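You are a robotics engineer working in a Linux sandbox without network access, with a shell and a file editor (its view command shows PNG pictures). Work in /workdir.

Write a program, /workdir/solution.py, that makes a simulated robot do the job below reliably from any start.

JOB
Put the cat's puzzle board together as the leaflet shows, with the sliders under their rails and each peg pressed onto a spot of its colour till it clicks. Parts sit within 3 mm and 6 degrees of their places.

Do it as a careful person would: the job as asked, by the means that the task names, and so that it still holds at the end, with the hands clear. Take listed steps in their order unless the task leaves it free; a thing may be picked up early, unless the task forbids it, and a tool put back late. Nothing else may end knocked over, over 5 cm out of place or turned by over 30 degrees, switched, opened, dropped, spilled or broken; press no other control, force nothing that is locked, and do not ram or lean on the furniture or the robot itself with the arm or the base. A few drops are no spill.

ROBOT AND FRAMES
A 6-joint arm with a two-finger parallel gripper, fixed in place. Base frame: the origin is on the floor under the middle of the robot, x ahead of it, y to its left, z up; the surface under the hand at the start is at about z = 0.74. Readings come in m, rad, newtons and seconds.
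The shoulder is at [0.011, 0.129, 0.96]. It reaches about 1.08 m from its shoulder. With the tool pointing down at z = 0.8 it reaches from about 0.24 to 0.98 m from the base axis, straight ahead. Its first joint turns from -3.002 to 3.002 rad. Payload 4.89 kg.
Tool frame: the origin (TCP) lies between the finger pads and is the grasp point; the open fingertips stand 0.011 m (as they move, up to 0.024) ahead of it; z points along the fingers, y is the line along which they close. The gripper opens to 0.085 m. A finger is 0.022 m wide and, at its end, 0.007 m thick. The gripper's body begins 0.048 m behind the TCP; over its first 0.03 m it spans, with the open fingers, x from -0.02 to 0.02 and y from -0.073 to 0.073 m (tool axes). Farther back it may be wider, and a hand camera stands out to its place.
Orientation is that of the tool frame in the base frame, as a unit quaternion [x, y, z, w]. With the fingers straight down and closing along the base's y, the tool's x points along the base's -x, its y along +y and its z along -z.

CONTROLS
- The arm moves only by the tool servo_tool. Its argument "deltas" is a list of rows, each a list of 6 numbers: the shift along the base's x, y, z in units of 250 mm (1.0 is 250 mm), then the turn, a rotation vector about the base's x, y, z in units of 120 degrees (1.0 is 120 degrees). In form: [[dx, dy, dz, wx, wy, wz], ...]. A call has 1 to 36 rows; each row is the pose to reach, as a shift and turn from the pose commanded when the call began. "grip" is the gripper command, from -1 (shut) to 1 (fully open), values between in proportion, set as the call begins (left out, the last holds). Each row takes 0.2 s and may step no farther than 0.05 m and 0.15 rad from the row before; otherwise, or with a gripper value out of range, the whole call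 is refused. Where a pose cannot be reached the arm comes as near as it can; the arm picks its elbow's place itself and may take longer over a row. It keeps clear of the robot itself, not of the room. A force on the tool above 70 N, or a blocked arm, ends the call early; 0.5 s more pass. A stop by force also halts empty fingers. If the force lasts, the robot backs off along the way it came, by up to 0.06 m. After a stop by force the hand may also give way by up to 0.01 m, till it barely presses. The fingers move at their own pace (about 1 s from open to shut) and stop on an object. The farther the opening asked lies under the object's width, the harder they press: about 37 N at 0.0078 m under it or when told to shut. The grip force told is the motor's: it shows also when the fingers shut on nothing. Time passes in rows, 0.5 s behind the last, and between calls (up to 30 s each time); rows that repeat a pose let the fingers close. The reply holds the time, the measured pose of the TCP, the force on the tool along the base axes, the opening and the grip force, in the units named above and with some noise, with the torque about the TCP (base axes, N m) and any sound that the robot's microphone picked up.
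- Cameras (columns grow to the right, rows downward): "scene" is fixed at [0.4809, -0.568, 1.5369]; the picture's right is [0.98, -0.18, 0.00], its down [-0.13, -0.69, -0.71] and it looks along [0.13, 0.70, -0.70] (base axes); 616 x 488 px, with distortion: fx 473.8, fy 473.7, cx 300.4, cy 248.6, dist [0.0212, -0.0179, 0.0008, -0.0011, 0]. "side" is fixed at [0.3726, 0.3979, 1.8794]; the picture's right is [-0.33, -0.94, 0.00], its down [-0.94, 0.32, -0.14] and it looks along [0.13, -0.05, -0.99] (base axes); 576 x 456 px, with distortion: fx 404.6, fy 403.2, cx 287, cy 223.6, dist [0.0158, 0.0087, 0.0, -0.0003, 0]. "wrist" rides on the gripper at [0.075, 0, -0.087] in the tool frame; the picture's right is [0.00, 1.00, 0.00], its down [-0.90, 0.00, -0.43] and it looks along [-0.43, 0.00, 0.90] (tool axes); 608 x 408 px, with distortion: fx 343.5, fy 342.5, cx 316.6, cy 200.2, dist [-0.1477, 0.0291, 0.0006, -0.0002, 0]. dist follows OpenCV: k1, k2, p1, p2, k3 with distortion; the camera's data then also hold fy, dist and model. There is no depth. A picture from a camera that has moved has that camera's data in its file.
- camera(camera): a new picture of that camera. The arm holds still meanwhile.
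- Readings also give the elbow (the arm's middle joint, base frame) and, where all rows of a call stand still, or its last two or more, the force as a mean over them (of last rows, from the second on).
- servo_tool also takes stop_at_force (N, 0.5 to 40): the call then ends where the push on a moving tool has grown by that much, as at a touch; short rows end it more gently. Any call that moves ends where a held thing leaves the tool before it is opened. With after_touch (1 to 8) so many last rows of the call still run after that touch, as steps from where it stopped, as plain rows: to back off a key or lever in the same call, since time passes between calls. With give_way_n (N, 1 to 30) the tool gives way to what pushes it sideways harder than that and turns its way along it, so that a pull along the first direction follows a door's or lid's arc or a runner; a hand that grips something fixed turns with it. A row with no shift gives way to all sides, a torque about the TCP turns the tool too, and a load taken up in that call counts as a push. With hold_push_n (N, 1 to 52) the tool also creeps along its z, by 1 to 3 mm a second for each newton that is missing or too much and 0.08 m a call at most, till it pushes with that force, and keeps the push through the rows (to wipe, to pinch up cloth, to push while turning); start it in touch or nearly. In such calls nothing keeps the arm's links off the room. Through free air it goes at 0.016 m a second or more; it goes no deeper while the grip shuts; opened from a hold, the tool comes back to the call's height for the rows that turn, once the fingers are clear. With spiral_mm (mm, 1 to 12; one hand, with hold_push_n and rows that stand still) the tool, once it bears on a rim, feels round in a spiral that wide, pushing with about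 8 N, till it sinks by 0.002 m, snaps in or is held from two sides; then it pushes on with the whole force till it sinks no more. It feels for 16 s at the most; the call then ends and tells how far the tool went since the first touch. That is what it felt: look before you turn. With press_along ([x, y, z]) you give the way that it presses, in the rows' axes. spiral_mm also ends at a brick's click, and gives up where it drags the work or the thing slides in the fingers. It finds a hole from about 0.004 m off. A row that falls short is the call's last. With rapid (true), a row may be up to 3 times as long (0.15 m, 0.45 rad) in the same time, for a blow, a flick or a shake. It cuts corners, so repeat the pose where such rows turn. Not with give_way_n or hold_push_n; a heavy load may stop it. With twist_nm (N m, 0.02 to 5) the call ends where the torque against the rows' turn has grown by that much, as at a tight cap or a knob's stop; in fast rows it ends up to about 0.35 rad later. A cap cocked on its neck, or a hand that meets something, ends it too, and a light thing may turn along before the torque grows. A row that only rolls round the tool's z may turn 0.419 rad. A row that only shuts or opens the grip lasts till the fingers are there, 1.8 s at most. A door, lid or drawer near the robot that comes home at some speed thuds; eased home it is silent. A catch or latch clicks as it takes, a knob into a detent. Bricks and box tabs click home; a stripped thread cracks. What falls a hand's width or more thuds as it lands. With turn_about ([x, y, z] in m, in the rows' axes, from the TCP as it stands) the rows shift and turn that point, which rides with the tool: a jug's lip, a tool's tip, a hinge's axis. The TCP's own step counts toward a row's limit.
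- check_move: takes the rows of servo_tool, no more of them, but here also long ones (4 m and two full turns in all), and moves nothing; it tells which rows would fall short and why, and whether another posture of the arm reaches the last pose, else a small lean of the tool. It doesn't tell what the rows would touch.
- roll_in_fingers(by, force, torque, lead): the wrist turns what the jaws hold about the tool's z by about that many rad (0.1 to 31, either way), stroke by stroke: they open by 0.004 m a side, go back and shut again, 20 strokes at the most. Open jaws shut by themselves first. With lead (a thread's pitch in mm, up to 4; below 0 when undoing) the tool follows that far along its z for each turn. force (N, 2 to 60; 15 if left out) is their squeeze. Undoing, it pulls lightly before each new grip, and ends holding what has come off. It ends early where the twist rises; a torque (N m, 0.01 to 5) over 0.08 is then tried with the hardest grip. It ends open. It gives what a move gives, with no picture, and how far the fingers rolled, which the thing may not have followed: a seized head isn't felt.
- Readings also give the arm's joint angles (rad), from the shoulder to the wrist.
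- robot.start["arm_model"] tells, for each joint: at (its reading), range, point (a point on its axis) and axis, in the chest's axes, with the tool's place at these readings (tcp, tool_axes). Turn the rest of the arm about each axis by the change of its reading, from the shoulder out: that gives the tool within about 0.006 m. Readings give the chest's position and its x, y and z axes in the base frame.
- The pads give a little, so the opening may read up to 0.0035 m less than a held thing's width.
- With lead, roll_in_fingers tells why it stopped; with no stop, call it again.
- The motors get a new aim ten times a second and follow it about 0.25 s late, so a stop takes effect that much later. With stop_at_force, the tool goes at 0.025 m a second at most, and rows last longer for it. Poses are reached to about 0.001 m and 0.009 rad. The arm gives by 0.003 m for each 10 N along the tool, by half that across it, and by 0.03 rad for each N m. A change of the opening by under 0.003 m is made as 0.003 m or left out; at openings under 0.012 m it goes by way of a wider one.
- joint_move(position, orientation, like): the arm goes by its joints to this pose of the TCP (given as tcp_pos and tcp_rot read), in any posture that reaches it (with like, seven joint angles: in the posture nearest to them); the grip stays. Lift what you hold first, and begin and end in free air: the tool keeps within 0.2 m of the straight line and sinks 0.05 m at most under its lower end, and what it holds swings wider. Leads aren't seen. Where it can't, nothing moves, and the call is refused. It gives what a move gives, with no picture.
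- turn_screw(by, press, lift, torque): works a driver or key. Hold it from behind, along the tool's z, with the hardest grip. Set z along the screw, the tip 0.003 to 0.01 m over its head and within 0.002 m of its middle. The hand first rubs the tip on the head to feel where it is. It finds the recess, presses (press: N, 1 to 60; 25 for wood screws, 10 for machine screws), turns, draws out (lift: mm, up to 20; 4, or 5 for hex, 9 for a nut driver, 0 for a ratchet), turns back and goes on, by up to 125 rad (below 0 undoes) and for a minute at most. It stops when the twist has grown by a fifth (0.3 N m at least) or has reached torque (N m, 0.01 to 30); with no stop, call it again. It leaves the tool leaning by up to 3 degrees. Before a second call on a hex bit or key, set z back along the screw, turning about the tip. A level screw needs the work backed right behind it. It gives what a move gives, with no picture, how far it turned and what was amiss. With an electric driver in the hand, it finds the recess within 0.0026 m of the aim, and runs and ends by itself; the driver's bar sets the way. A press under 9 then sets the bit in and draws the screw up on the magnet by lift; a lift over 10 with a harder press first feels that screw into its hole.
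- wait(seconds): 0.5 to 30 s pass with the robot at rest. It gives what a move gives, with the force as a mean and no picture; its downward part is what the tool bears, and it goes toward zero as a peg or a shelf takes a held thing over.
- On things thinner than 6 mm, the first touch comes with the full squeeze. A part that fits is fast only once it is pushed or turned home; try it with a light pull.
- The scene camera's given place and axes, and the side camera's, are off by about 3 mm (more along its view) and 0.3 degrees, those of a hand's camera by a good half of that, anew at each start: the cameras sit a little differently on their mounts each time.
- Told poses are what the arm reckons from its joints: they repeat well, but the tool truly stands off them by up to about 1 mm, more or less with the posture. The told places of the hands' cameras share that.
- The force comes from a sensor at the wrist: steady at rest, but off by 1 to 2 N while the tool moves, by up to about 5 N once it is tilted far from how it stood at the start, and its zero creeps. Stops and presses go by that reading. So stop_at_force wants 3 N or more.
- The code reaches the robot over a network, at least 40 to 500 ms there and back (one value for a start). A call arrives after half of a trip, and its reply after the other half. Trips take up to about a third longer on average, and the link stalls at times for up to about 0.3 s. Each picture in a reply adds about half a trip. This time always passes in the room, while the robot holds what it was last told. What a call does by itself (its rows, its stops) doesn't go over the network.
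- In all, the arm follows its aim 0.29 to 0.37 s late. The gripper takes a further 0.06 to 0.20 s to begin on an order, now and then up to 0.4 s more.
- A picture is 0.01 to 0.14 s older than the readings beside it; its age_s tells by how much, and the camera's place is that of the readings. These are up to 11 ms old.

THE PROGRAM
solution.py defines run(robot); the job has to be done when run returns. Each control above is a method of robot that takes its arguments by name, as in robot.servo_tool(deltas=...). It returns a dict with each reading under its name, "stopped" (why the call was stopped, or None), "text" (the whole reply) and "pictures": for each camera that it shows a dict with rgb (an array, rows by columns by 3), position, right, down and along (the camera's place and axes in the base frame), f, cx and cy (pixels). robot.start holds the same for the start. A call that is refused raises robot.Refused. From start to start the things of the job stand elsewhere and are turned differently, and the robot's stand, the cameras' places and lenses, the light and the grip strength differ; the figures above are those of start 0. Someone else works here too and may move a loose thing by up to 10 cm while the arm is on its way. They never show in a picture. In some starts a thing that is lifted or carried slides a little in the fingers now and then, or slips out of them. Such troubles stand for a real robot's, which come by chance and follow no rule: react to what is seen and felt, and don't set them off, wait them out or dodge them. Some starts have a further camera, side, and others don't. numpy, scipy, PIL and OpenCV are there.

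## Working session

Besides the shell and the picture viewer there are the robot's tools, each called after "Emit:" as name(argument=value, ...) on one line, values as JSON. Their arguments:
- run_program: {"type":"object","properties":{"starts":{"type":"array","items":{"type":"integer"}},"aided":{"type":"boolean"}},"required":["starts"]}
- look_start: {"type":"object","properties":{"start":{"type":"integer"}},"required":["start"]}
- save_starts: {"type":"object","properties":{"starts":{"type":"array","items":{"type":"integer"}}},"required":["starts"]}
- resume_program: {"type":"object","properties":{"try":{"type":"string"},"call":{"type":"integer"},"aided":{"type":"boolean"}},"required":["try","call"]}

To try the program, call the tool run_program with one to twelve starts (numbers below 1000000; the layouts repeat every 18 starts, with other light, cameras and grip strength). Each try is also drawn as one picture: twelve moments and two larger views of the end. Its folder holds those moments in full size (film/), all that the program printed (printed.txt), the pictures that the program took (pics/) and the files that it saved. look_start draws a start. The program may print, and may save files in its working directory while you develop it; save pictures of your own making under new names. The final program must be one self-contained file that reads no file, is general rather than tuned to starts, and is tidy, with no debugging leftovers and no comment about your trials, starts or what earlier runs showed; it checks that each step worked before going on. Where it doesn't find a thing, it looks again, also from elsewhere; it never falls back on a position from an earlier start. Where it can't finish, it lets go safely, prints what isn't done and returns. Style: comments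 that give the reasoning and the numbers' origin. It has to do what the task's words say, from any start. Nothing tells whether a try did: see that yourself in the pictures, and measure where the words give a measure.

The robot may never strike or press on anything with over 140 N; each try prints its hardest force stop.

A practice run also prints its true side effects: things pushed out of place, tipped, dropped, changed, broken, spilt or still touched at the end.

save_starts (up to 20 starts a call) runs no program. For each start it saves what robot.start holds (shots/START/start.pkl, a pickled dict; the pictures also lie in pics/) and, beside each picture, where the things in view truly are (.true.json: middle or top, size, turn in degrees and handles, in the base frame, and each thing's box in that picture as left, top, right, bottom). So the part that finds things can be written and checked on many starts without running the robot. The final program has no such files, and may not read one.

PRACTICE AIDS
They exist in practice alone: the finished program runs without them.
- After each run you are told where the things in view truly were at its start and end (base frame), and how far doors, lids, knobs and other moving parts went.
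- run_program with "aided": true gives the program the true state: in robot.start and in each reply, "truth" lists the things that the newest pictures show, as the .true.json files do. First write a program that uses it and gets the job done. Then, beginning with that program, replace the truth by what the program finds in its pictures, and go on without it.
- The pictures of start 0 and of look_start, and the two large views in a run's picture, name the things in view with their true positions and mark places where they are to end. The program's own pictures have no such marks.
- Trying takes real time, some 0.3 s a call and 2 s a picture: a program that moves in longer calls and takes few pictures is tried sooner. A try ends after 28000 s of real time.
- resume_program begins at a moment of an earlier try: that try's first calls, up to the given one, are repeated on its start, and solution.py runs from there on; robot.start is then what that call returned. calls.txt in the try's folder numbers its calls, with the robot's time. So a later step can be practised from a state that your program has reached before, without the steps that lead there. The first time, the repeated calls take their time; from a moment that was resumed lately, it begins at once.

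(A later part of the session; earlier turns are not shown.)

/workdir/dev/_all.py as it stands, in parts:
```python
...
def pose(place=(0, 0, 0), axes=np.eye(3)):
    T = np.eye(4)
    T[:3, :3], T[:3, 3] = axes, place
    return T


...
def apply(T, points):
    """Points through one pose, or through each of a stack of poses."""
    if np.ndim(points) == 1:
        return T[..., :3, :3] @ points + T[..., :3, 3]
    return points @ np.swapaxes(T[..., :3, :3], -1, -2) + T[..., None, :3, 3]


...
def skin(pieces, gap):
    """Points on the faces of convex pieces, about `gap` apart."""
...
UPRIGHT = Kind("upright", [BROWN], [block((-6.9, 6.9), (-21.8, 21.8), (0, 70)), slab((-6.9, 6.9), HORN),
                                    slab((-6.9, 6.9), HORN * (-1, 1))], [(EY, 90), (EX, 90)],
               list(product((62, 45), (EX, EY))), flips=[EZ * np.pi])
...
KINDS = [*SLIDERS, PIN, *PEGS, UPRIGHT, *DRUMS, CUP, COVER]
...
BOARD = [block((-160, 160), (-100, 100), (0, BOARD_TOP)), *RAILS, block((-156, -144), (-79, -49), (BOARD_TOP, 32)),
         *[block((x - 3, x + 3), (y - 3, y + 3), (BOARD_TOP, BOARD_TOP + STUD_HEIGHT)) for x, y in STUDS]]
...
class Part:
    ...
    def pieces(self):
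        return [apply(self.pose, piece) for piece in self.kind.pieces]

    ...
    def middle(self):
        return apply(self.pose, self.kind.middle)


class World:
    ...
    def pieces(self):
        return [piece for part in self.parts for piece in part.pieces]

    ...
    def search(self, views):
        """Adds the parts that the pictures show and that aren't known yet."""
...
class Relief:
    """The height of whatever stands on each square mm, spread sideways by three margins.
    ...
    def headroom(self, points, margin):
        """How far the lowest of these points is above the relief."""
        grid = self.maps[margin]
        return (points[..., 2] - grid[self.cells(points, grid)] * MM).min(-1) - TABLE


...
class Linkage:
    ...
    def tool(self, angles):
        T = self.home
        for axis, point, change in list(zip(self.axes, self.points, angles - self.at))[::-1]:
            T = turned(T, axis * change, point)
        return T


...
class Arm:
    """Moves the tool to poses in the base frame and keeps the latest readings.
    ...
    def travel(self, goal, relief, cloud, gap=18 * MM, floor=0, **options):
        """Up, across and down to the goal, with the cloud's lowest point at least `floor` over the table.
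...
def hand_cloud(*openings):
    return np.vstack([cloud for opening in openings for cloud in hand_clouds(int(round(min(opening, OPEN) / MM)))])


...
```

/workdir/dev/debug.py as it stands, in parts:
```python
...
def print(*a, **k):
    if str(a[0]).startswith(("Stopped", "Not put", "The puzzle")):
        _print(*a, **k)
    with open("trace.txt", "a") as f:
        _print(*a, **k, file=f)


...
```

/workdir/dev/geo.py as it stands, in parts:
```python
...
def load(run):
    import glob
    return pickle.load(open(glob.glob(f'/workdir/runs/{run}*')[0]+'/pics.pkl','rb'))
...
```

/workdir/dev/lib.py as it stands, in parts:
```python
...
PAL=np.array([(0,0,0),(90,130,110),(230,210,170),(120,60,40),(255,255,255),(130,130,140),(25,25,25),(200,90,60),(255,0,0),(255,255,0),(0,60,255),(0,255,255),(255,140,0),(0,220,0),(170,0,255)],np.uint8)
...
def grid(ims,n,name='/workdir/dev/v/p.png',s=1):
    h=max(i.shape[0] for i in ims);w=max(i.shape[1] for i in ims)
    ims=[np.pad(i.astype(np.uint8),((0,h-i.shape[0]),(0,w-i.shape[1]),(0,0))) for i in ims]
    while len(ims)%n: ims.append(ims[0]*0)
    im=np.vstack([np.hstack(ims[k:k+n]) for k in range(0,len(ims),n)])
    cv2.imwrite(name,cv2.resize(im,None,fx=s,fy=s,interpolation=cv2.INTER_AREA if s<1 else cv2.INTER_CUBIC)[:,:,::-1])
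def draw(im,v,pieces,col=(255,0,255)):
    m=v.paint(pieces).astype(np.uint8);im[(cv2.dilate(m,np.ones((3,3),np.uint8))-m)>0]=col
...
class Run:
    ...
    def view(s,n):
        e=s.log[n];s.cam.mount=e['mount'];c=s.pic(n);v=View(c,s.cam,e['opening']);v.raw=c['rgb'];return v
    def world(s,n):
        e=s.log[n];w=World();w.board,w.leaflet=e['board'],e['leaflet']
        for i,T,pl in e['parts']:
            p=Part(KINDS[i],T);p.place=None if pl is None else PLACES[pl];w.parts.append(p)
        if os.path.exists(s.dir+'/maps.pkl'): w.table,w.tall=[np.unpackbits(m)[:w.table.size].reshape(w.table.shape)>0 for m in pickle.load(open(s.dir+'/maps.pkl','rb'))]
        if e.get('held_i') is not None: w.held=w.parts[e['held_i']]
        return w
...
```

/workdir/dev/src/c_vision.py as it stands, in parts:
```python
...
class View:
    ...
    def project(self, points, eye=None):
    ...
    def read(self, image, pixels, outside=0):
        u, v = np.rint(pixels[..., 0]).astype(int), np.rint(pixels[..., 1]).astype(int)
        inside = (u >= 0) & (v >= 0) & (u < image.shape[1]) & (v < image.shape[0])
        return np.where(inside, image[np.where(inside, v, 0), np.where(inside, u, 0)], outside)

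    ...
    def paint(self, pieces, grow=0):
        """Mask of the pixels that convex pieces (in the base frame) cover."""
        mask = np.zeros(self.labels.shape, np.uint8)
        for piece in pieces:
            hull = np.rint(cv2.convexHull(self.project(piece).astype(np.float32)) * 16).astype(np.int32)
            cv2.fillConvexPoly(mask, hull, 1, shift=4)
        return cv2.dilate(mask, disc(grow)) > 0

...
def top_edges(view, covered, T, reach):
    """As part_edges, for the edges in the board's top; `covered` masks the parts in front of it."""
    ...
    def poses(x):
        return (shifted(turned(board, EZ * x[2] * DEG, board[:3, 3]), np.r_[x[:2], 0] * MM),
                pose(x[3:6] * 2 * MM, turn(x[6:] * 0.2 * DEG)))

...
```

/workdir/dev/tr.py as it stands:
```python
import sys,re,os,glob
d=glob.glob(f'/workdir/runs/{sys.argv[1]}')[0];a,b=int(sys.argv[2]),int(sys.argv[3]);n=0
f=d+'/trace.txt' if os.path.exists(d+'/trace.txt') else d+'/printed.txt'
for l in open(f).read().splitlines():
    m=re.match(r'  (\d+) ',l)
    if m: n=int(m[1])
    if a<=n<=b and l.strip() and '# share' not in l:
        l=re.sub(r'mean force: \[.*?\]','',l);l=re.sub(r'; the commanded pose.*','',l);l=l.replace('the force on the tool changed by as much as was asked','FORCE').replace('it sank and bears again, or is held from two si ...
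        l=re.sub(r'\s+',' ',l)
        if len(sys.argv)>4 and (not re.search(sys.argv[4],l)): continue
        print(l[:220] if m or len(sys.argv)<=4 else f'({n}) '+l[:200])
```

```bash
cd /workdir/dev; python tr.py 008_start14 385 432 | grep -v "# new cup\|# judge"
```

```text
 385 t=753.9 rows 3 {grip: 1.0} p=[837.5 65.3 899.8] F=[0.7, 0.8, 0.1] o=85.2/0.2 
 386 t=755.2 rows 2 p=[836.6 65.1 877.2] F=[1.2, 0.4, 0.6] o=85.2/0.1 
 387 picture
 388 t=759.5 rows 15 {grip: 1.0} p=[837.1 54.7 877.3] F=[0.4, 0.6, 0.1] o=85.2/0.1 
 389 picture
 # board d=[-0.6 -0.4 0. ] r=[ 0. 0. -0.1] 1.0 586.0
== upright t=759.5 call 389 cost 0.0 w 14 tilt 0>0 last True at [653. 267. 740.]
 390 t=763.3 rows 9 {grip: 1.0} p=[653.1 265.9 869.6] F=[0.8, 0.8, 0.9] o=85.2/0.0 
 391 picture
 # board d=[0. 0. 0.] r=[0. 0. 0.] 0.0 1.0
 # pick upright d=[0.6 0.6 0. ] r=[ 0. 0. -0.3]
 392 t=765.9 rows 1 {grip: -0.44} p=[653. 266. 869.7] F=[0.8, 0.7, 0.7] o=23.7/0.1 
 393 t=767.0 rows 1 p=[654. 267.4 855.2] F=[0.1, 0.5, 1.3] o=23.7/0.0 
 394 t=770.3 rows 12 {saf: 7} p=[653.5 267.2 799.6] F=[0.8, 0.7, 0.8] o=23.7/0.1 
 395 t=771.9 rows 1 {grip: -1.0} p=[653.5 267.2 799.7] F=[0.6, 0.4, 1.4] o=14.1/46.1 
 396 t=773.0 rows 1 p=[653.5 267.2 817.3] F=[0.3, 0.3, 0.4] o=14.1/45.8 
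 397 t=775.9 rows 10 p=[906. 199.1 909.8] F=[0.5, 0.4, 0.9] o=14.1/45.9 
 398 t=777.3 rows 3 p=[905.5 199.5 855.6] F=[1.1, 0.7, 4.4] o=14.1/46.1 
 399 picture
 # TRUE held upright d=[-51.7 1.5 8.6] in tool [51.7 0.6 -8.6] tilt 83 for 0
 # in hand upright d=[ 1. -3.9 -1.9] r=[ 4.4 1.3 -5.3] 0.22
 # board d=[-0.2 -0.1 0. ] r=[0. 0. 0.1] 0.94 145.0
 400 t=778.9 rows 1 p=[905.9 199.6 840.5] F=[2.3, 0.8, 6.6] o=14.1/45.2 
 401 t=781.5 rows 9 {saf: 6} p=[905.7 199.3 795.2] F=[3.1, 0.1, 4.5] o=14.1/45.6 
Setback: the upright meets nothing at its place
 402 t=783.4 rows 5 p=[904.8 199.2 893.2] F=[0.7, 0.7, -0.1] o=14.1/45.1 
 403 t=784.5 rows 1 p=[906. 199.1 896.6] F=[0.5, 0.5, 0.1] o=14.1/45.0 
 404 t=788.0 rows 13 p=[900.6 262.4 942. ] F=[0.4, -0.1, -0.5] o=14.1/45.4 
 405 picture
 # TRUE held upright d=[-2.6 33.8 43.2] in tool [ 33.9 0.3 -43.2] tilt 138 for 0
 406 t=791.9 rows 13 p=[843.1 199.2 941.8] F=[1.0, 0.9, 0.5] o=14.1/45.3 
 407 picture
 # TRUE held upright d=[-34.3 0.8 43.4] in tool [ 34.3 0.8 -43.4] tilt 138 for 0
 408 t=796.0 rows 14 p=[900.3 136.5 942.2] F=[0.4, 1.0, -0.2] o=14.1/45.1 
 409 picture
 # TRUE held upright d=[ -3.3 -33.7 44. ] in tool [ 33.8 0.4 -44. ] tilt 138 for 0
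 # board d=[ 0.2 -0.2 0. ] r=[ 0. 0. -0.1] 0.51 525.0
 # board d=[ 0.2 -0.2 0. ] r=[ 0. 0. -0.1] 0.51 525.0
 # new upright at [931.1 245.8 746.9] tilt 90 0.26 1.0 1.0
 # new upright at [881.2 527.2 746.9] tilt 90 0.0 1.0 0.0
 410 t=802.1 rows 15 p=[670.1 278.2 829.7] F=[0.2, 0.2, 0.0] o=14.1/45.4 
 411 picture
 # TRUE held upright d=[-33.3 0.8 43.5] in tool [ 33.3 0.8 -43.5] tilt 139 for 0
 # in hand upright d=[0. 0. 0.] r=[-0. 0. 0.] 0.0
 # board d=[0. 0. 0.] r=[0. 0. 0.] 0.0 0.0
 # new upright at [671.6 294.5 746.9] tilt 90 0.35 0.99 1.0
 # new upright at [904.5 278. 746.9] tilt 90 0.0 1.0 0.0
 412 t=805.3 rows 8 {saf: 5} p=[670.2 278.3 794.4] F=[0.0, 0.6, 1.0] o=14.1/45.0 
 # down False d=[ 0.4 0.3 -5.3] r=[ 0. 0. -0.]
 413 t=806.6 rows 1 {grip: -0.39} p=[670.2 278.3 794.5] F=[0.4, 0.5, 1.4] o=26.4/0.1 | heard: thud
 414 t=807.8 rows 2 p=[669.9 278.2 819.2] F=[0.6, 0.6, 0.0] o=26.4/0.0 heard: thud, thud
== upright t=807.8 call 414 cost 0.0 w 14 tilt 0>0 last True at [670. 278. 740.]
 415 t=809.3 rows 2 p=[669.4 278.2 867.4] F=[0.5, 0.7, 0.5] o=26.4/0.0 
 416 t=811.4 rows 3 {grip: 1.0} p=[669.7 278.3 905.1] F=[0.4, 0.6, 0.3] o=85.2/0.2 
 417 t=812.9 rows 3 p=[670.1 277.5 869.5] F=[0.3, 0.5, 1.2] o=85.2/0.1 
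 418 picture
 # board d=[0.3 3.6 0. ] r=[ 0. 0. -3.7] 0.4 21.0
 # gone upright at [670. 278. 740.] tilt 0 1.0
Setback: the upright is no longer where it was
 419 t=815.1 rows 4 p=[669.6 277.3 939.7] F=[0.6, 0.4, 0.2] o=85.2/0.0 
 420 t=818.8 rows 14 {grip: 1.0} p=[664.3 340.7 942. ] F=[0.3, 0.5, 0.5] o=85.2/0.1 
 421 picture
 422 t=822.7 rows 13 {grip: 1.0} p=[607.2 277. 941.9] F=[0.9, 0.9, 0.5] o=85.2/0.0 
 423 picture
 424 t=826.9 rows 14 {grip: 1.0} p=[665.1 214.9 942.1] F=[0.1, 0.9, 0.5] o=85.2/0.0 
 425 picture
 # board d=[0.2 0.3 0. ] r=[ 0. 0. -0.2] 0.93 220.0
 # board d=[0. 0. 0.] r=[0. 0. 0.] 0.92 219.0
 # new upright at [787.8 150.4 763.1] tilt 96 0.73 0.82 1.0
== upright t=826.9 call 425 cost 0.0 w 14 tilt 0>0 last True at [784. 351. 740.]
 426 t=832.4 rows 15 {grip: 1.0} p=[783.7 351.7 869.8] F=[0.1, 0.5, 1.0] o=85.2/0.1 
 427 picture
 # board d=[ 0.3 -0.3 0. ] r=[0. 0. 0.1] 0.42 17.0
 # pick upright d=[-0.1 -0.2 0. ] r=[0. 0. 0.1]
 428 t=834.8 rows 1 {grip: -0.44} p=[783.7 351.5 869.8] F=[0.4, 0.5, 0.9] o=24.0/0.0 
 429 t=836.0 rows 1 p=[783.6 350.3 855. ] F=[0.8, 0.7, 0.6] o=24.0/0.1 
 430 t=839.2 rows 12 {saf: 7} p=[783.6 350.6 799.9] F=[0.3, 0.7, 1.2] o=24.0/0.1 
 431 t=840.9 rows 1 {grip: -1.0} p=[783.6 350.8 798.9] F=[0.0, 0.6, 0.7] o=14.1/45.3 
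 432 t=842.0 rows 1 p=[783.5 350.4 817.2] F=[0.8, 0.6, -0.3] o=14.1/46.6 
```

```bash
cd /workdir/dev; python tr.py 008_start8 0 2000 'Setback|==|Stopped' | head -50
```

```text
(32) == red slider t=67.6 call 32 cost 0.3 w 19 tilt 0>0 last True at [ 753. -303. 740.]
(55) == yellow slider t=115.9 call 55 cost 0.3 w 19 tilt 0>0 last True at [ 587. -381. 740.]
(77) == blue slider t=156.1 call 77 cost 0.3 w 19 tilt 0>0 last True at [ 669. -349. 740.]
(99) == stop pin t=198.7 call 99 cost 0.3 w 18 tilt 0>0 last True at [614. -80. 740.]
(119) == teal peg t=230.0 call 119 cost 5.8 w 22 tilt 4>0 last False at [ 738. -170. 753.]
(133) == teal peg t=253.0 call 133 cost 3.5 w 22 tilt 50>50 last False at [ 706. -194. 753.]
(144) Setback: the board is no longer where it was
(156) == teal peg t=299.6 call 156 cost 0.2 w 22 tilt 0>0 last True at [ 714. -254. 740.]
(181) == teal peg t=344.1 call 181 cost 5.9 w 22 tilt 6>0 last False at [ 582. -152. 753.]
(195) == teal peg t=368.4 call 195 cost 3.5 w 22 tilt 50>50 last False at [ 690. -194. 753.]
(210) == teal peg t=396.7 call 210 cost 0.3 w 22 tilt 0>0 last True at [ 706. -206. 740.]
(235) == teal peg t=442.6 call 235 cost 5.6 w 22 tilt 1>0 last False at [ 612. -248. 753.]
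(249) == teal peg t=470.7 call 249 cost 3.5 w 22 tilt 50>50 last False at [ 638. -206. 753.]
(264) == teal peg t=498.6 call 264 cost 0.3 w 22 tilt 0>0 last True at [ 670. -214. 740.]
(289) == orange peg t=544.8 call 289 cost 3.1 w 22 tilt 44>50 last False at [704. -94. 752.]
(302) == orange peg t=569.3 call 302 cost 0.1 w 21 tilt 0>0 last True at [650. -54. 740.]
(328) == orange peg t=618.6 call 328 cost 3.1 w 22 tilt 44>50 last False at [614. 87. 752.]
(339) Setback: the board is no longer where it was
(351) == orange peg t=664.1 call 351 cost 0.1 w 21 tilt 0>0 last True at [634. 14. 740.]
(376) == orange peg t=711.4 call 376 cost 3.1 w 22 tilt 44>50 last False at [ 624. -472. 752.]
(379) Setback: the board is no longer where it was
(386) == orange peg t=733.3 call 386 cost 3.1 w 22 tilt 44>50 last False at [ 624. -472. 752.]
(389) Setback: the board is no longer where it was
(396) == orange peg t=754.9 call 396 cost 3.1 w 22 tilt 44>50 last False at [ 624. -472. 752.]
(399) Setback: the board is no longer where it was
(406) == orange peg t=776.4 call 406 cost 3.1 w 22 tilt 44>50 last False at [ 624. -473. 752.]
(409) Setback: the board is no longer where it was
(416) == orange peg t=798.0 call 416 cost 3.1 w 22 tilt 44>50 last False at [ 624. -473. 752.]
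(419) Setback: the board is no longer where it was
(426) == orange peg t=819.6 call 426 cost 3.1 w 22 tilt 44>50 last False at [ 624. -472. 752.]
(429) Setback: the board is no longer where it was
(436) == orange peg t=841.1 call 436 cost 3.1 w 22 tilt 44>50 last False at [ 624. -472. 752.]
(439) Setback: the board is no longer where it was
(446) == orange peg t=862.6 call 446 cost 3.1 w 22 tilt 44>50 last False at [ 624. -472. 752.]
(449) Setback: the board is no longer where it was
(456) == orange peg t=884.1 call 456 cost 3.1 w 22 tilt 44>50 last False at [ 624. -473. 752.]
(459) Setback: the board is no longer where it was
(466) == orange peg t=905.7 call 466 cost 3.1 w 22 tilt 44>50 last False at [ 624. -473. 752.]
(469) Setback: the board is no longer where it was
(476) == orange peg t=927.3 call 476 cost 3.1 w 22 tilt 44>50 last False at [ 624. -472. 752.]
(479) Setback: the board is no longer where it was
(479) Stopped: the board is no longer where it was
```

```bash
cd /workdir/dev; cat > t0.py <<'E'
from lib import *
R=Run('008_start14')
ims=[]
for n in (391,399,405,425):
    v=R.view(n);w=R.world(n);im=v.raw.copy()
    ims.append(im)
grid(ims,2)
for n in (389,391,399):
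    for t in R.log[n]['truth'] or []:
        if 'upright' in t['name']: print(n,t['name'],np.round(t['centre'],3),t['tilt'])
E
python t0.py; grep -n "start14\|floor\|side eff" -i ../runs/008_start14/*.txt | head -5; ls ../runs/008_start14 ../runs/008_start14/film
```

```text
389 notched upright [1.013 0.344 0.782] 0
389 notched upright [0.653 0.267 0.782] 0
389 notched upright [0.783 0.352 0.782] 0
391 notched upright [1.013 0.344 0.782] 0
391 notched upright [0.653 0.267 0.782] 0
391 notched upright [0.783 0.352 0.782] 0
399 notched upright [1.013 0.344 0.782] 0
399 notched upright [0.854 0.201 0.847] 83
399 notched upright [0.783 0.352 0.782] 0
../runs/008_start14:
calls.txt
film
film.png
log.pkl
maps.pkl
pics
printed.txt
solution.py

../runs/008_start14/film:
00_0s.png
01_91s.png
02_160s.png
03_321s.png
04_617s.png
05_937s.png
06_1155s.png
07_1576s.png
08_2152s.png
09_2784s.png
10_3087s.png
11_3448s.png
```

View /workdir/dev/v/p.png

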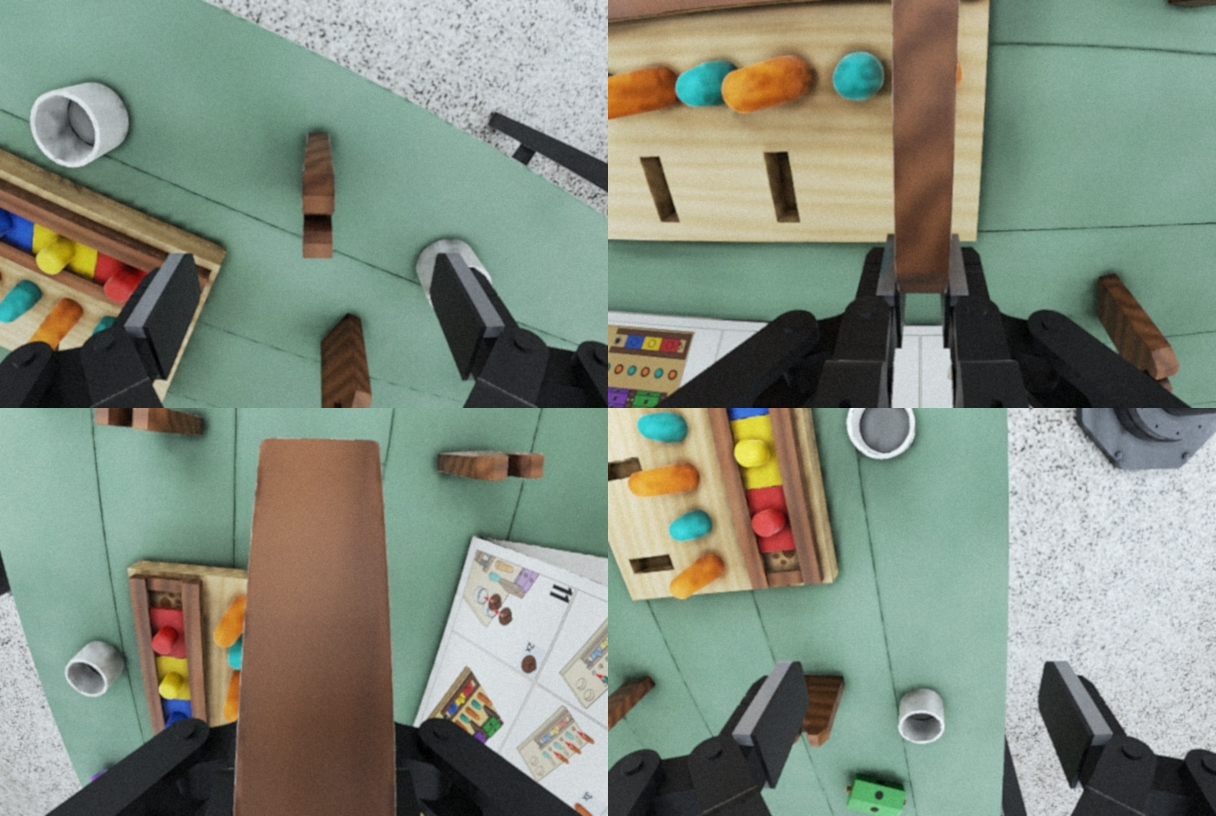

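```bash
cd /workdir/dev; grep -n "^39[5-8]" ../runs/008_start14/calls.txt | cut -c1-400; cat > t0.py <<'E'
from lib import *
import pickle
R=Run('008_start14')
w=R.world(391); w2=R.world(399)
print(w.board[:3,3], np.degrees(np.arctan2(w.board[1,0],w.board[0,0])))
for p in w.parts: print(p.kind.name,np.round(p.middle*1000),p.place is not None)
st=pickle.load(open('/workdir/shots/14/start.pkl','rb'))
class Rb:
    start=st
    Refused=Exception
arm=Arm(Rb)
v0=R.view(391);v1=R.view(399)
arm.aim=pose((.6535,.2672,.7997),v0.tool[:3,:3]);arm.pose=arm.aim
hold=R.log[399]['held'][1]
w.held=min((p for p in w.parts if p.kind is UPRIGHT),key=lambda p:np.linalg.norm(p.middle[:2]-(.653,.267)))
cloud=np.vstack([hand_cloud(.014),apply(hold,UPRIGHT.skin[::3])])
rel=Relief(w)
def follow(poses,**k):
    for T in poses: print(np.round(T[:3,3]*1000), 'foot',np.round((T@hold)[:3,3]*1000),'room',round(rel.headroom(apply(T@hold,UPRIGHT.skin),0)*1000), np.degrees(np.arctan2(T[1,0],T[0,0])).round())
    arm.aim=arm.pose=poses[-1]
arm.follow=follow
arm.travel(v1.tool,rel,cloud)
E
python t0.py
```

```text
395:395 771.9 s servo_tool
396:396 773.0 s servo_tool
397:397 775.9 s servo_tool
398:398 777.3 s servo_tool
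[0.84  0.072 0.74 ] -90.97114487552322
cover [ 888. -154.  755.] False
cover [ 772. -268.  755.] False
upright [783. 351. 782.] False
upright [653. 267. 782.] False
upright [1013.  343.  782.] False
cup [685. 119. 758.] False
cup [683. 392. 758.] False
green drum [753. 523. 759.] False
purple drum [670. -70. 759.] False
orange peg [844. 207. 793.] True
orange peg [842.  59. 793.] True
orange peg [843. 133. 793.] True
teal peg [842.  96. 781.] True
teal peg [841.  22. 781.] True
teal peg [843. 170. 781.] True
stop pin [775.  26. 768.] True
blue slider [776.  76. 777.] True
yellow slider [774. 124. 777.] True
red slider [778. 175. 777.] True
[654. 267. 818.] foot [654. 267. 758.] room 18 -154.0
[685. 259. 830.] foot [685. 259. 770.] room 30 -158.0
[716. 250. 845.] foot [717. 250. 785.] room 45 -161.0
[748. 242. 852.] foot [748. 242. 792.] room 28 -164.0
[779. 233. 890.] foot [779. 233. 830.] room 55 -168.0
[811. 224. 897.] foot [811. 225. 837.] room 62 -171.0
[842. 216. 904.] foot [842. 216. 844.] room 22 -175.0
[874. 207. 910.] foot [874. 208. 851.] room 30 -178.0
[905. 199. 910.] foot [905. 199. 850.] room 86 179.0
[905. 199. 855.] foot [905. 199. 796.] room 31 179.0
```

```bash
cd /workdir/dev; cat > held.py <<'E'
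import re,glob,sys,os
import numpy as np
from collections import defaultdict
rows=defaultdict(list)
for d in sorted(glob.glob(f'/workdir/runs/{sys.argv[1]}_*')):
    f=d+'/trace.txt' if os.path.exists(d+'/trace.txt') else d+'/printed.txt'
    L=open(f).read().splitlines()
    for i,l in enumerate(L):
        m=re.match(r'  # TRUE held (.*?) d=\[(.*?)\] in tool \[(.*?)\] tilt (\S+) for (\S+)',l)
        if m and '# in hand' in L[i+1]:
            t=np.array(m[3].split(),float)
            if np.linalg.norm(t)>70: continue
            h=re.match(r'  # in hand (.*?) d=\[(.*?)\] r=\[(.*?)\] (\S+)',L[i+1])
            rows[m[1].split()[-1]].append((d.split('start')[-1],L[i-1].split()[0],t,float(m[4])-float(m[5]),np.array(h[2].split(),float),np.array(h[3].split(),float),float(h[4])))
np.set_printoptions(precision=1,suppress=True,linewidth=200)
for k,v in rows.items():
    T=np.array([r[2] for r in v]);H=np.array([r[4] for r in v]);A=np.array([r[6] for r in v]);ok=(np.abs(T).max(1)<3.5)&(np.abs([r[3] for r in v])<4)
    print(k,len(v),'nominal: true sd',T[ok].std(0),'mean',T[ok].mean(0),'fit mean',H[ok].mean(0),'sd',H[ok].std(0),'max',np.abs(H[ok]).max(0),'agree',np.percentile(A[ok],[0,10,50]).round(2).tolist())
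    for r,o in list(zip(v,ok)):
        if not o and np.linalg.norm(r[2])<60: print('    ',*r)
E
python held.py 008 | cut -c1-220 | head -70
```

```text
slider 33 nominal: true sd [0.7 0.4 0.3] mean [ 0.5  0.1 -0.2] fit mean [-0.3  0.1  0.6] sd [0.5 0.4 0.6] max [1.7 0.7 2.3] agree [0.91, 0.96, 0.99]
     4 106 [2.7 1.2 7.1] 9.0 [-0.2  2.  10.2] [-0.1  0.5 -0.3] 0.46
pin 10 nominal: true sd [0.7 0.4 0.3] mean [ 0.7 -0.1 -0.1] fit mean [ 0.1  0.1 -0.1] sd [0.7 0.4 1.4] max [1.5 0.8 2.3] agree [0.11, 0.16, 0.27]
peg 49 nominal: true sd [0.7 0.5 0.6] mean [0.5 0.1 0.2] fit mean [-0.5  0.1  1. ] sd [0.9 0.3 1.8] max [2.7 0.7 5.5] agree [0.25, 0.37, 0.67]
upright 28 nominal: true sd [0.6 0.5 0.4] mean [ 0.6  0.  -0. ] fit mean [-1.5  0.  -0.6] sd [1.2 0.3 0.9] max [3.4 0.5 2.6] agree [0.47, 0.5, 0.57]
     1 521 [ 0.2  0.1 18.7] 2.0 [-2.5  1.  -0.3] [-0.2 -1.8 -1.5] 0.44
     1 534 [-0.3  0.2 17.8] 1.0 [-2.1  0.4  4.4] [-0.1 -0.6 -0.4] 0.54
     1 568 [0.8 1.  5.7] 0.0 [-1.4  0.2 -0.2] [-0.  -0.4  0.1] 0.47
     14 399 [51.7  0.6 -8.6] 83.0 [ 1.  -3.9 -1.9] [ 4.4  1.3 -5.3] 0.22
     14 411 [ 33.3   0.8 -43.5] 139.0 [0. 0. 0.] [-0.  0.  0.] 0.0
     15 525 [-0.1 -0.6 17.7] 1.0 [-2.2 -0.4  1.6] [-0.1 -1.7  1.4] 0.48
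     15 539 [ 0.4  0.2 17.4] 0.0 [0.6 0.4 1.2] [-0.1  1.3 -1. ] 0.55
     7 431 [ 0.6 -0.2  6.2] 0.0 [-1.5  0.2 -1.7] [-0.1 -1.7  0.3] 0.4
drum 15 nominal: true sd [0.6 0.3 0.2] mean [ 0.1 -0.   0.1] fit mean [ 0.  -0.  -0.4] sd [0.5 0.2 0.3] max [1.  0.4 0.9] agree [0.67, 0.7, 0.72]
     1 610 [-1.4 -0.2  1.2] -60.0 [-1.2  0.3  0.9] [0.  0.8 0.3] 0.81
     1 624 [-0.1 -0.5  0.4] 60.0 [ 0.4  0.4 -0.6] [ 0.   0.3 -0.2] 0.68
     1 644 [-0.7  0.8  0.3] -120.0 [-0.8  0.3  0.3] [ 0.  -0.   0.2] 0.79
     7 494 [ 0.4  0.2 -0.2] -120.0 [ 0.4  0.7 -0.8] [0.5 0.7 0.7] 0.45
     7 528 [-0.2 -0.1 -1.1] 5.0 [-0.1  1.5 -1.9] [-3.1 -0.8  0.3] 0.52
cup 128 nominal: true sd [0.4 0.4 0.3] mean [-0.1  0.1 -0. ] fit mean [-0.8  0.1 -0.9] sd [1.1 0.2 0.6] max [6.5 0.7 2.3] agree [0.24, 0.7, 0.75]
     0 568 [0.2 0.7 7.1] 0.0 [ -4.2  -0.1 -10.8] [ -0.2 -16.5   0. ] 0.19
     0 647 [  1.2  -0.1 -20.1] 0.0 [ -4.    0.2 -12.5] [ -0.5 -11.    0. ] 0.25
     0 686 [ 1.5  1.  -7.4] 6.0 [ 1.4  0.6 -8. ] [ 0.3 -4.6 -0. ] 0.24
     0 735 [2.2 0.3 0.3] 5.0 [ 1.7 -0.2 -0. ] [ 0.3  0.4 -0. ] 0.28
     0 828 [-0.1  0.1 -9.3] 0.0 [-0.9 -0.2 -9.7] [ 0.5 -4.4 -0. ] 0.75
     0 898 [-0.1  1.1  5.9] 0.0 [-0.4 -0.1  5.6] [ 0.1 -1.7  0. ] 0.74
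     0 1026 [ 0.6 -0.8 -8.2] 7.0 [-0.5 -0.6 -8.1] [ 1. -5.  0.] 0.26
     14 1154 [-0.   0.3 18.5] 0.0 [ 2.8  0.5 -7.8] [-0.6 -4.1  0. ] 0.31
cover 10 nominal: true sd [0.8 0.4 0.5] mean [ 0.6  0.1 -0.1] fit mean [ 0.1  0.  -0.2] sd [0.6 0.2 0.3] max [1.  0.3 0.8] agree [0.67, 0.72, 0.85]
```

```bash
cd /workdir/dev; python tr.py 008_start0 556 600 | grep -v "# new cup" | cut -c1-170
```

```text
 556 picture
 557 t=1148.6 rows 15 {grip: 1.0} p=[694.7 177.2 904.5] F=[-0.1, -0.2, -1.2] o=85.2/0.0 
 558 picture
 # board d=[-0.8 -0.5 0. ] r=[ 0. 0. -0.1] 0.93 215.0
 # judge green drum d=[-1.1 -0.5 0.8] r=[ 3.4 1. -0.2] 0.72 2.01
== cup t=1148.6 call 558 cost 0.1 w 46 tilt 0>0 last True at [591. 363. 740.]
 559 t=1152.7 rows 9 {grip: 1.0} p=[590.9 363.4 854.1] F=[0.4, -0.5, -0.3] o=85.2/0.0 
 560 picture
 # board d=[1. 0.4 0. ] r=[0. 0. 0.2] 1.0 168.0
 # pick cup d=[-0.7 -0.7 0. ] r=[ 0. -0. -0.]
 561 t=1154.9 rows 1 {grip: 0.32} p=[591. 363.1 854.2] F=[0.4, -0.4, -0.4] o=55.9/0.0 
 562 t=1156.3 rows 2 p=[589.3 362.2 800.9] F=[-0.2, -0.1, -0.6] o=55.9/0.1 
 563 t=1158.0 rows 4 {saf: 7} p=[589.9 362.2 783.8] F=[0.7, -0.6, -1.1] o=55.9/0.0 
 564 t=1159.8 rows 1 {grip: -0.01} p=[589.9 362.2 784. ] F=[0.7, -0.8, -0.8] o=45.1/16.4 
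 565 t=1161.6 rows 1 p=[589.9 362.2 808. ] F=[0.0, -0.1, -1.1] o=45.1/18.1 
 566 t=1163.4 rows 4 p=[682.3 386.5 853.2] F=[-0.5, 0.1, -1.0] o=45.1/17.8 
 567 t=1164.7 rows 2 p=[682.3 386.4 838.1] F=[0.2, 0.2, -0.8] o=45.1/17.8 
 568 picture
 # TRUE held cup d=[-0.5 0.5 -7.1] in tool [0.2 0.7 7.1] tilt 0 for 0
 # in hand cup d=[ -4.2 -0.1 -10.8] r=[ -0.2 -16.5 0. ] 0.19
 # board d=[-4.2 -0.2 0. ] r=[ 0. 0. -0.1] 0.69 120.0
 569 t=1166.5 rows 1 p=[678. 387.2 822.2] F=[0.1, 0.5, -1.1] o=45.1/17.5 
 570 t=1168.2 rows 9 {saf: 6} p=[678.1 386.9 814.5] F=[0.2, 0.0, -0.8] o=45.1/16.9 row 4: FORCE
 # touch d=[-0.1 0. 23.5] r=[ 0. -0. -0.]
 571 t=1179.5 rows 10 {hold_push_n: 10, spiral_mm: 3} p=[682.4 389.4 797.9] F=[0.4, -0.2, 0.5] o=44.9/17.0 | went: [0.0039, 0.0022, -0.0151] | row 10: SANK
 # pushed d=[4.2 2.5 6.9] r=[-0.9 -1. 0.9]
 572 t=1181.0 rows 1 {grip: 0.34} p=[682.5 389.4 797.9] F=[0.3, -0.5, 0.2] o=57.1/0.1 
 573 t=1182.4 rows 2 p=[682.3 389.4 823.1] F=[-0.1, -0.6, -1.3] o=57.1/0.1 
 574 t=1183.8 rows 2 p=[683. 389.1 861.2] F=[-0.1, -0.2, -1.1] o=57.1/0.0 
 575 t=1185.7 rows 5 {grip: 1.0} p=[678.8 384.3 873.2] F=[0.0, 0.0, -0.9] o=85.2/0.0 
 576 t=1187.1 rows 2 p=[678.9 384.2 855.6] F=[0.6, 0.0, -0.4] o=85.2/0.1 
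 577 picture
 578 t=1191.6 rows 15 {grip: 1.0} p=[678.8 394.6 856.5] F=[-0.6, -0.5, -0.4] o=85.2/0.0 
 579 picture
 # board d=[2.6 0.4 0. ] r=[ 0. 0. -0.3] 0.67 249.0
 # judge cup d=[-0.2 -8.3 -5.2] r=[-16.8 -0.6 0. ] 0.52 6.76
Setback: the cup doesnt sit in its place
 580 t=1194.2 rows 5 p=[678.8 394.5 940.1] F=[-0.4, 0.5, -0.5] o=85.2/0.1 
 581 t=1196.6 rows 7 {grip: 1.0} p=[673. 457.1 941.5] F=[0.3, -0.2, -1.4] o=85.2/0.0 
 582 picture
 583 t=1200.7 rows 13 {grip: 1.0} p=[616.2 394.4 942.5] F=[0.1, 0.4, -1.1] o=85.2/0.0 
 584 picture
 585 t=1205.1 rows 14 {grip: 1.0} p=[673.2 331.9 941.7] F=[-0.2, -0.5, -0.9] o=85.2/0.1 
 586 picture
 # board d=[ 1.3 -0.3 0. ] r=[0. 0. 0.2] 0.85 616.0
 # judge cup d=[-0.2 -0.7 -5.1] r=[-1.1 -0.9 -0. ] 0.56 5.13
 # judge upright d=[-0.3 -0.2 0.3] r=[-0.2 0.2 0. ] 0.88 0.36
 # judge purple drum d=[-1.4 -4.1 1.1] r=[-12.4 1.3 -0.3] 0.85 1.12
 # judge orange peg d=[-0.2 0.3 2.4] r=[ 1.6 2.3 -0. ] 0.8 2.56
 # judge teal peg d=[-0.2 -0.1 1.1] r=[-1.5 0.3 -0. ] 0.95 1.13
 # judge teal peg d=[ 0.2 -0.7 1.5] r=[-2.9 1.1 -0. ] 0.84 1.56
 # judge stop pin d=[ 0.3 -0.6 0.1] r=[-0.3 -0.8 0. ] 0.59 0.48
 # judge blue slider d=[-0.7 1.3 1.8] r=[-0.5 0.6 -0.5] 0.94 2.34
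 # board d=[-0. 0. 0.] r=[ 0. 0. -0.] 0.86 650.0
 587 t=1208.3 rows 5 {grip: 1.0} p=[747.8 212. 941.9] F=[0.0, 0.3, -1.1] o=85.2/0.1 
 588 picture
 589 t=1212.7 rows 14 {grip: 1.0} p=[690.8 275.7 942.1] F=[0.6, -1.0, -0.9] o=85.2/0.1 
 590 picture
 591 t=1216.8 rows 13 {grip: 1.0} p=[747.8 338.2 941.7] F=[-0.1, -0.5, -1.2] o=85.2/0.0 
 592 picture
 # board d=[-0.7 -0.1 0. ] r=[ 0. 0. -0.3] 0.72 578.0
 # judge cup d=[ 7.7 2.9 -6.9] r=[ 5.6 -13.6 -0. ] 0.54 8.35
 # judge upright d=[-0.8 -0.3 -0.5] r=[0.2 0.3 0.1] 0.74 0.89
 # judge green drum d=[-0.8 -1.9 -0.3] r=[ 1.1 -0.3 0.1] 0.76 2.49
 # judge purple drum d=[-1.6 13.5 6.4] r=[49.4 -0.3 -0.1] 0.84 1.99
 # judge orange peg d=[-0.4 -0.6 1.9] r=[1.4 2.2 0. ] 0.77 2.36
 # judge orange peg d=[ 0.2 -1.8 0.8] r=[-0.6 0.3 0. ] 0.88 1.72
 # judge teal peg d=[-0.1 -0.4 -0.2] r=[ 0.1 0.4 -0. ] 0.92 0.46
 # judge teal peg d=[ 0.2 -1. 0.5] r=[-0.6 -0.2 0. ] 0.79 0.93
 # judge teal peg d=[ 0.3 -1.6 0.8] r=[-1.2 -0.1 0. ] 0.74 1.47
 # judge stop pin d=[ 0. -1.7 -0.5] r=[-1.2 -0.1 0. ] 0.65 1.37
 # judge blue slider d=[-1. -0.4 0.8] r=[-0.3 -3.4 0.7] 0.95 1.94
 # judge red slider d=[ 0.3 -0.6 1. ] r=[ 0. -0.2 -0.4] 0.94 1.18
 # judge yellow slider d=[-0.5 -0.4 1. ] r=[ 0.9 -2.2 -0. ] 0.95 1.53
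 # judge orange peg d=[-0.5 -1.1 1.8] r=[0.9 1.6 0. ] 0.74 2.41
 # board d=[-0. -0. 0.] r=[ 0. 0. -0.] 0.72 580.0
 # new stop pin at [438.6 206.8 749. ] tilt 90 0.42 0.93 1.0
 593 t=1220.8 rows 7 p=[ 748.2 338.3 1080.6] F=[0.3, -0.4, -0.9] o=85.2/0.1 
 594 t=1225.5 rows 19 {grip: 1.0} p=[ 583.7 604.9 1080.1] F=[0.3, -0.4, -0.6] o=85.2/0.1 
 595 picture
 596 t=1229.2 rows 10 {grip: 1.0} p=[ 583.5 274.6 1079.9] F=[0.5, 0.4, -1.2] o=85.2/0.0 
 597 picture
 598 t=1232.7 rows 10 {grip: 1.0} p=[ 583.5 -55.3 1079.8] F=[-0.2, -0.3, -0.8] o=85.2/0.0 
 599 picture
 600 t=1235.6 rows 7 {grip: 1.0} p=[ 784.1 -54.6 1079.8] F=[0.2, -0.2, -0.9] o=85.2/0.1 
```

```bash
cd /workdir/dev; cat > t0.py <<'E'
from lib import *
R=Run('008_start0')
ims=[]
B=R.world(560).board
for n in (568,577):
    v=R.view(n);w=R.world(n);w.board=B
    if w.held: w.held.pose=v.tool@R.log[n]['held'][1]
    im=v.raw.copy()
    covered=v.paint(w.pieces()+[apply(B,p) for p in BOARD[1:]],grow=2)
    pts,nr,out=top_edges(v,covered,B,8);px=v.project(pts)
    s=1
    for p,nn,o in zip(px,nr,out):
        cv2.circle(im,tuple(np.int32((p+.5)*s)),1,(255,0,255) if np.isfinite(o) else (255,0,0),-1)
        if np.isfinite(o) and abs(o)>1.3: cv2.circle(im,tuple(np.int32((p+nn*o+.5)*s)),1,(0,0,255),-1)
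    ims+=[im,PAL[v.labels]]
grid(ims,2)
for n in (560,568,577):
  for t in R.log[n]['truth']:
    if 'board' in t['name'] or 'cup' in t['name']: print(n,t['name'],t['centre'],t.get('size'),t.get('turn'))
print(B[:3,3])
E
python t0.py
```

```text
560 puzzle board [0.754, 0.276, 0.758] [0.32, 0.2, 0.035] None
560 treat cup [0.589, 0.363, 0.758] [0.046, 0.045, 0.036] None
560 cup cover [0.681, -0.024, 0.755] [0.05, 0.05, 0.03] None
560 treat cup [0.511, 0.659, 0.758] [0.046, 0.045, 0.036] None
560 cup cover [0.556, 0.115, 0.755] [0.05, 0.05, 0.03] None
568 puzzle board [0.754, 0.276, 0.758] [0.32, 0.2, 0.035] None
568 treat cup [0.682, 0.387, 0.805] [0.046, 0.045, 0.036] None
568 cup cover [0.681, -0.024, 0.755] [0.05, 0.05, 0.03] None
568 treat cup [0.511, 0.659, 0.758] [0.046, 0.045, 0.036] None
568 cup cover [0.556, 0.115, 0.755] [0.05, 0.05, 0.03] None
577 puzzle board [0.754, 0.276, 0.758] [0.32, 0.2, 0.035] None
577 treat cup [0.681, 0.388, 0.765] [0.046, 0.045, 0.036] None
577 cup cover [0.681, -0.024, 0.755] [0.05, 0.05, 0.03] None
577 treat cup [0.511, 0.659, 0.758] [0.046, 0.045, 0.036] None
577 cup cover [0.556, 0.115, 0.755] [0.05, 0.05, 0.03] None
[0.754 0.275 0.74 ]
```

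View /workdir/dev/v/p.png

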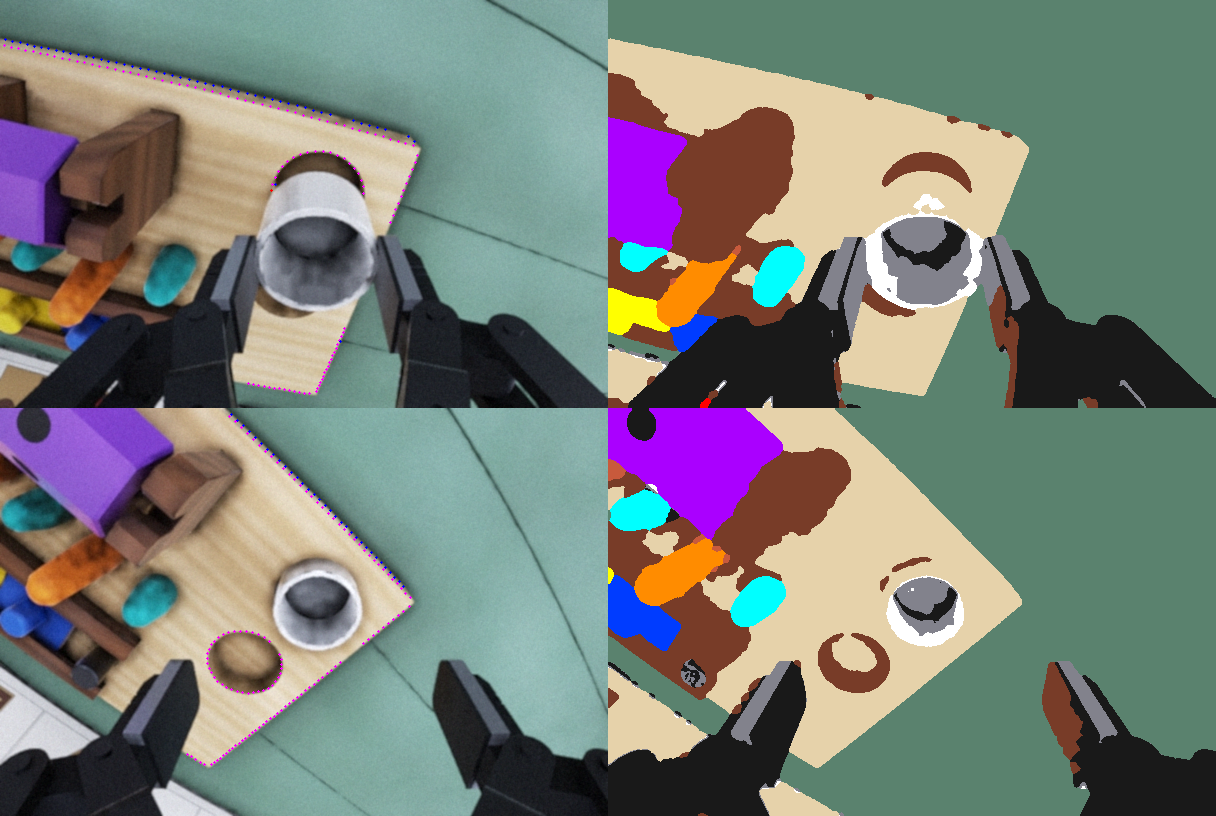

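```bash
cd /workdir/dev; for s in 0 1 3 4 7 8 9 11 14 15; do python - $s <<'E'
import re,sys
s=sys.argv[1]
L=open(f'/workdir/runs/008_start{s}/printed.txt').read().splitlines()
kind=''
for i,l in enumerate(L):
    if l.startswith('=='): kind=l.split(' t=')[0][3:]
    if l.startswith('  # touch') and 'slider' not in kind and 'peg' not in kind:
        z=float(re.search(r'd=\[(.*?)\]',l)[1].split()[2])
        if 'spiral' in L[i+1]:
            t=L[i+1]; t=re.sub(r'.*o=\S+','',t);t=re.sub(r'mean force: \[.*?\]','',t);t=re.sub(r'; the commanded pose.*','',t).replace('it sank and bears again, or is held from two sides','SANK').replace('the tool went since the first touch','went').replace('stopped in row 10','')
            print(s,L[i+1].split()[0],kind,z,t[:150],re.search(r'd=\[(.*?)\]',L[i+2])[0])
E
done | cut -c1-200
```

```text
0 469 upright 17.1   | went: [0.003, 0.0011, -0.0169] | : SANK d=[3.4 1.3 0. ]
0 489 upright 15.7   | went: [-0.0008, -0.0009, 0.0001] | : SANK d=[-0.5 -0.7 -0.1]
0 509 upright 15.2   | went: [-0.0007, -0.0009, 0.0002] | : SANK d=[-1.1 -0.5  0.3]
0 571 cup 23.5   | went: [0.0039, 0.0022, -0.0151] | : SANK d=[4.2 2.5 6.9]
0 618 cup 16.0   | went: [-0.0029, 0.0003, 0.0] d=[-2.8  0.9 15.5]
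0 689 cup 9.9   | went: [0.0099, 0.0011, -0.0117] | : SANK d=[10.5  1.7 -3.9]
0 739 cup 31.0   | went: [-0.003, 0.0003, -0.0001] d=[-3.9  0.2 27.2]
0 799 cup 28.6   | went: [-0.0009, 0.0029, 0.0] d=[-2.3  2.9 26.4]
0 1029 cup 8.0   | went: [0.0016, -0.0004, -0.0166] | : SANK d=[ 2.5  0.1 -8.7]
1 524 upright 19.2   | went: [-0.001, 0.0, -0.0009] d=[-0.2  0.1 18.3]
1 571 upright 5.4   | went: [-0.0014, -0.0012, 0.0003] | : SANK d=[-1.2 -1.2  5.5]
3 503 upright 16.2   | went: [-0.0011, 0.002, -0.0004] d=[-0.5  2.1 -0.4]
7 434 upright 21.7   | went: [0.0021, 0.0005, -0.0003] d=[2.1 0.2 5.9]
9 440 upright 16.1   | went: [-0.0013, 0.0006, -0.0163] | : SANK d=[-0.9  1.2  0.1]
14 437 upright 15.4   | went: [0.0007, 0.0011, 0.0003] | : SANK d=[1.2 1.2 0.4]
15 486 upright 16.6   | went: [0.0016, 0.0004, -0.0169] | : SANK d=[ 1.7  0.4 -0.2]
15 528 upright 17.5   | went: [-0.0001, 0.0018, 0.0001] d=[ 0.2  1.5 17.8]
15 664 cup 14.5   | went: [-0.0057, -0.0033, -0.0006] d=[-5.3 -2.9 -0.9]
```

```bash
cd /workdir/dev; cat > moved.py <<'E'
import pickle,glob,sys,numpy as np
for d in sorted(glob.glob(f'/workdir/runs/{sys.argv[1]}_*')):
    log=pickle.load(open(d+'/log.pkl','rb'));prev=None
    for e in log:
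        if not e['truth']: continue
        if prev:
            for t in e['truth']:
                c=np.array(t['centre']);old=[u for u in prev['truth'] if u['name']==t['name']]
                if not old or len(old)!=sum(u['name']==t['name'] for u in e['truth']): continue
                u=min(old,key=lambda u:np.linalg.norm(c-u['centre']));dd=c-u['centre']
                if 0.008<np.linalg.norm(dd)<0.13 and abs(dd[2])<0.002 and t['tilt']==u['tilt'] and not prev['held'] and not e['held'] and c[2]<0.79:
                    print(d[-8:],prev['n'],e['n'],t['name'],np.round(dd*1000))
        prev=e
E
python moved.py 008 | head -40
```

```text
8_start0 376 385 tall orange peg [-9. 55.  0.]
8_start1 68 76 yellow slider [-13.  71.   0.]
8_start1 400 409 tall orange peg [17. 52.  0.]
_start14 914 923 treat cup [-7. -4.  0.]
_start14 2137 2146 treat cup [ -6. -33.   0.]
```

```bash
cd /workdir/dev; cat > t0.py <<'E'
from lib import *
ims=[]
for run,ns in (('008_start1',(521,568)),('008_start15',(483,525)),('008_start0',(898,)),('008_start14',(1154,))):
    R=Run(run)
    for n in ns:
        v=R.view(n);i,hold=R.log[n]['held'];T=v.tool@hold
        im=v.raw.copy();draw(im,v,[apply(T,p) for p in KINDS[i].pieces])
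        ims.append(np.hstack([im[60:,190:450],PAL[v.labels][60:,190:450]]))
grid(ims,3)
E
python t0.py
```

```text
(no output)
```

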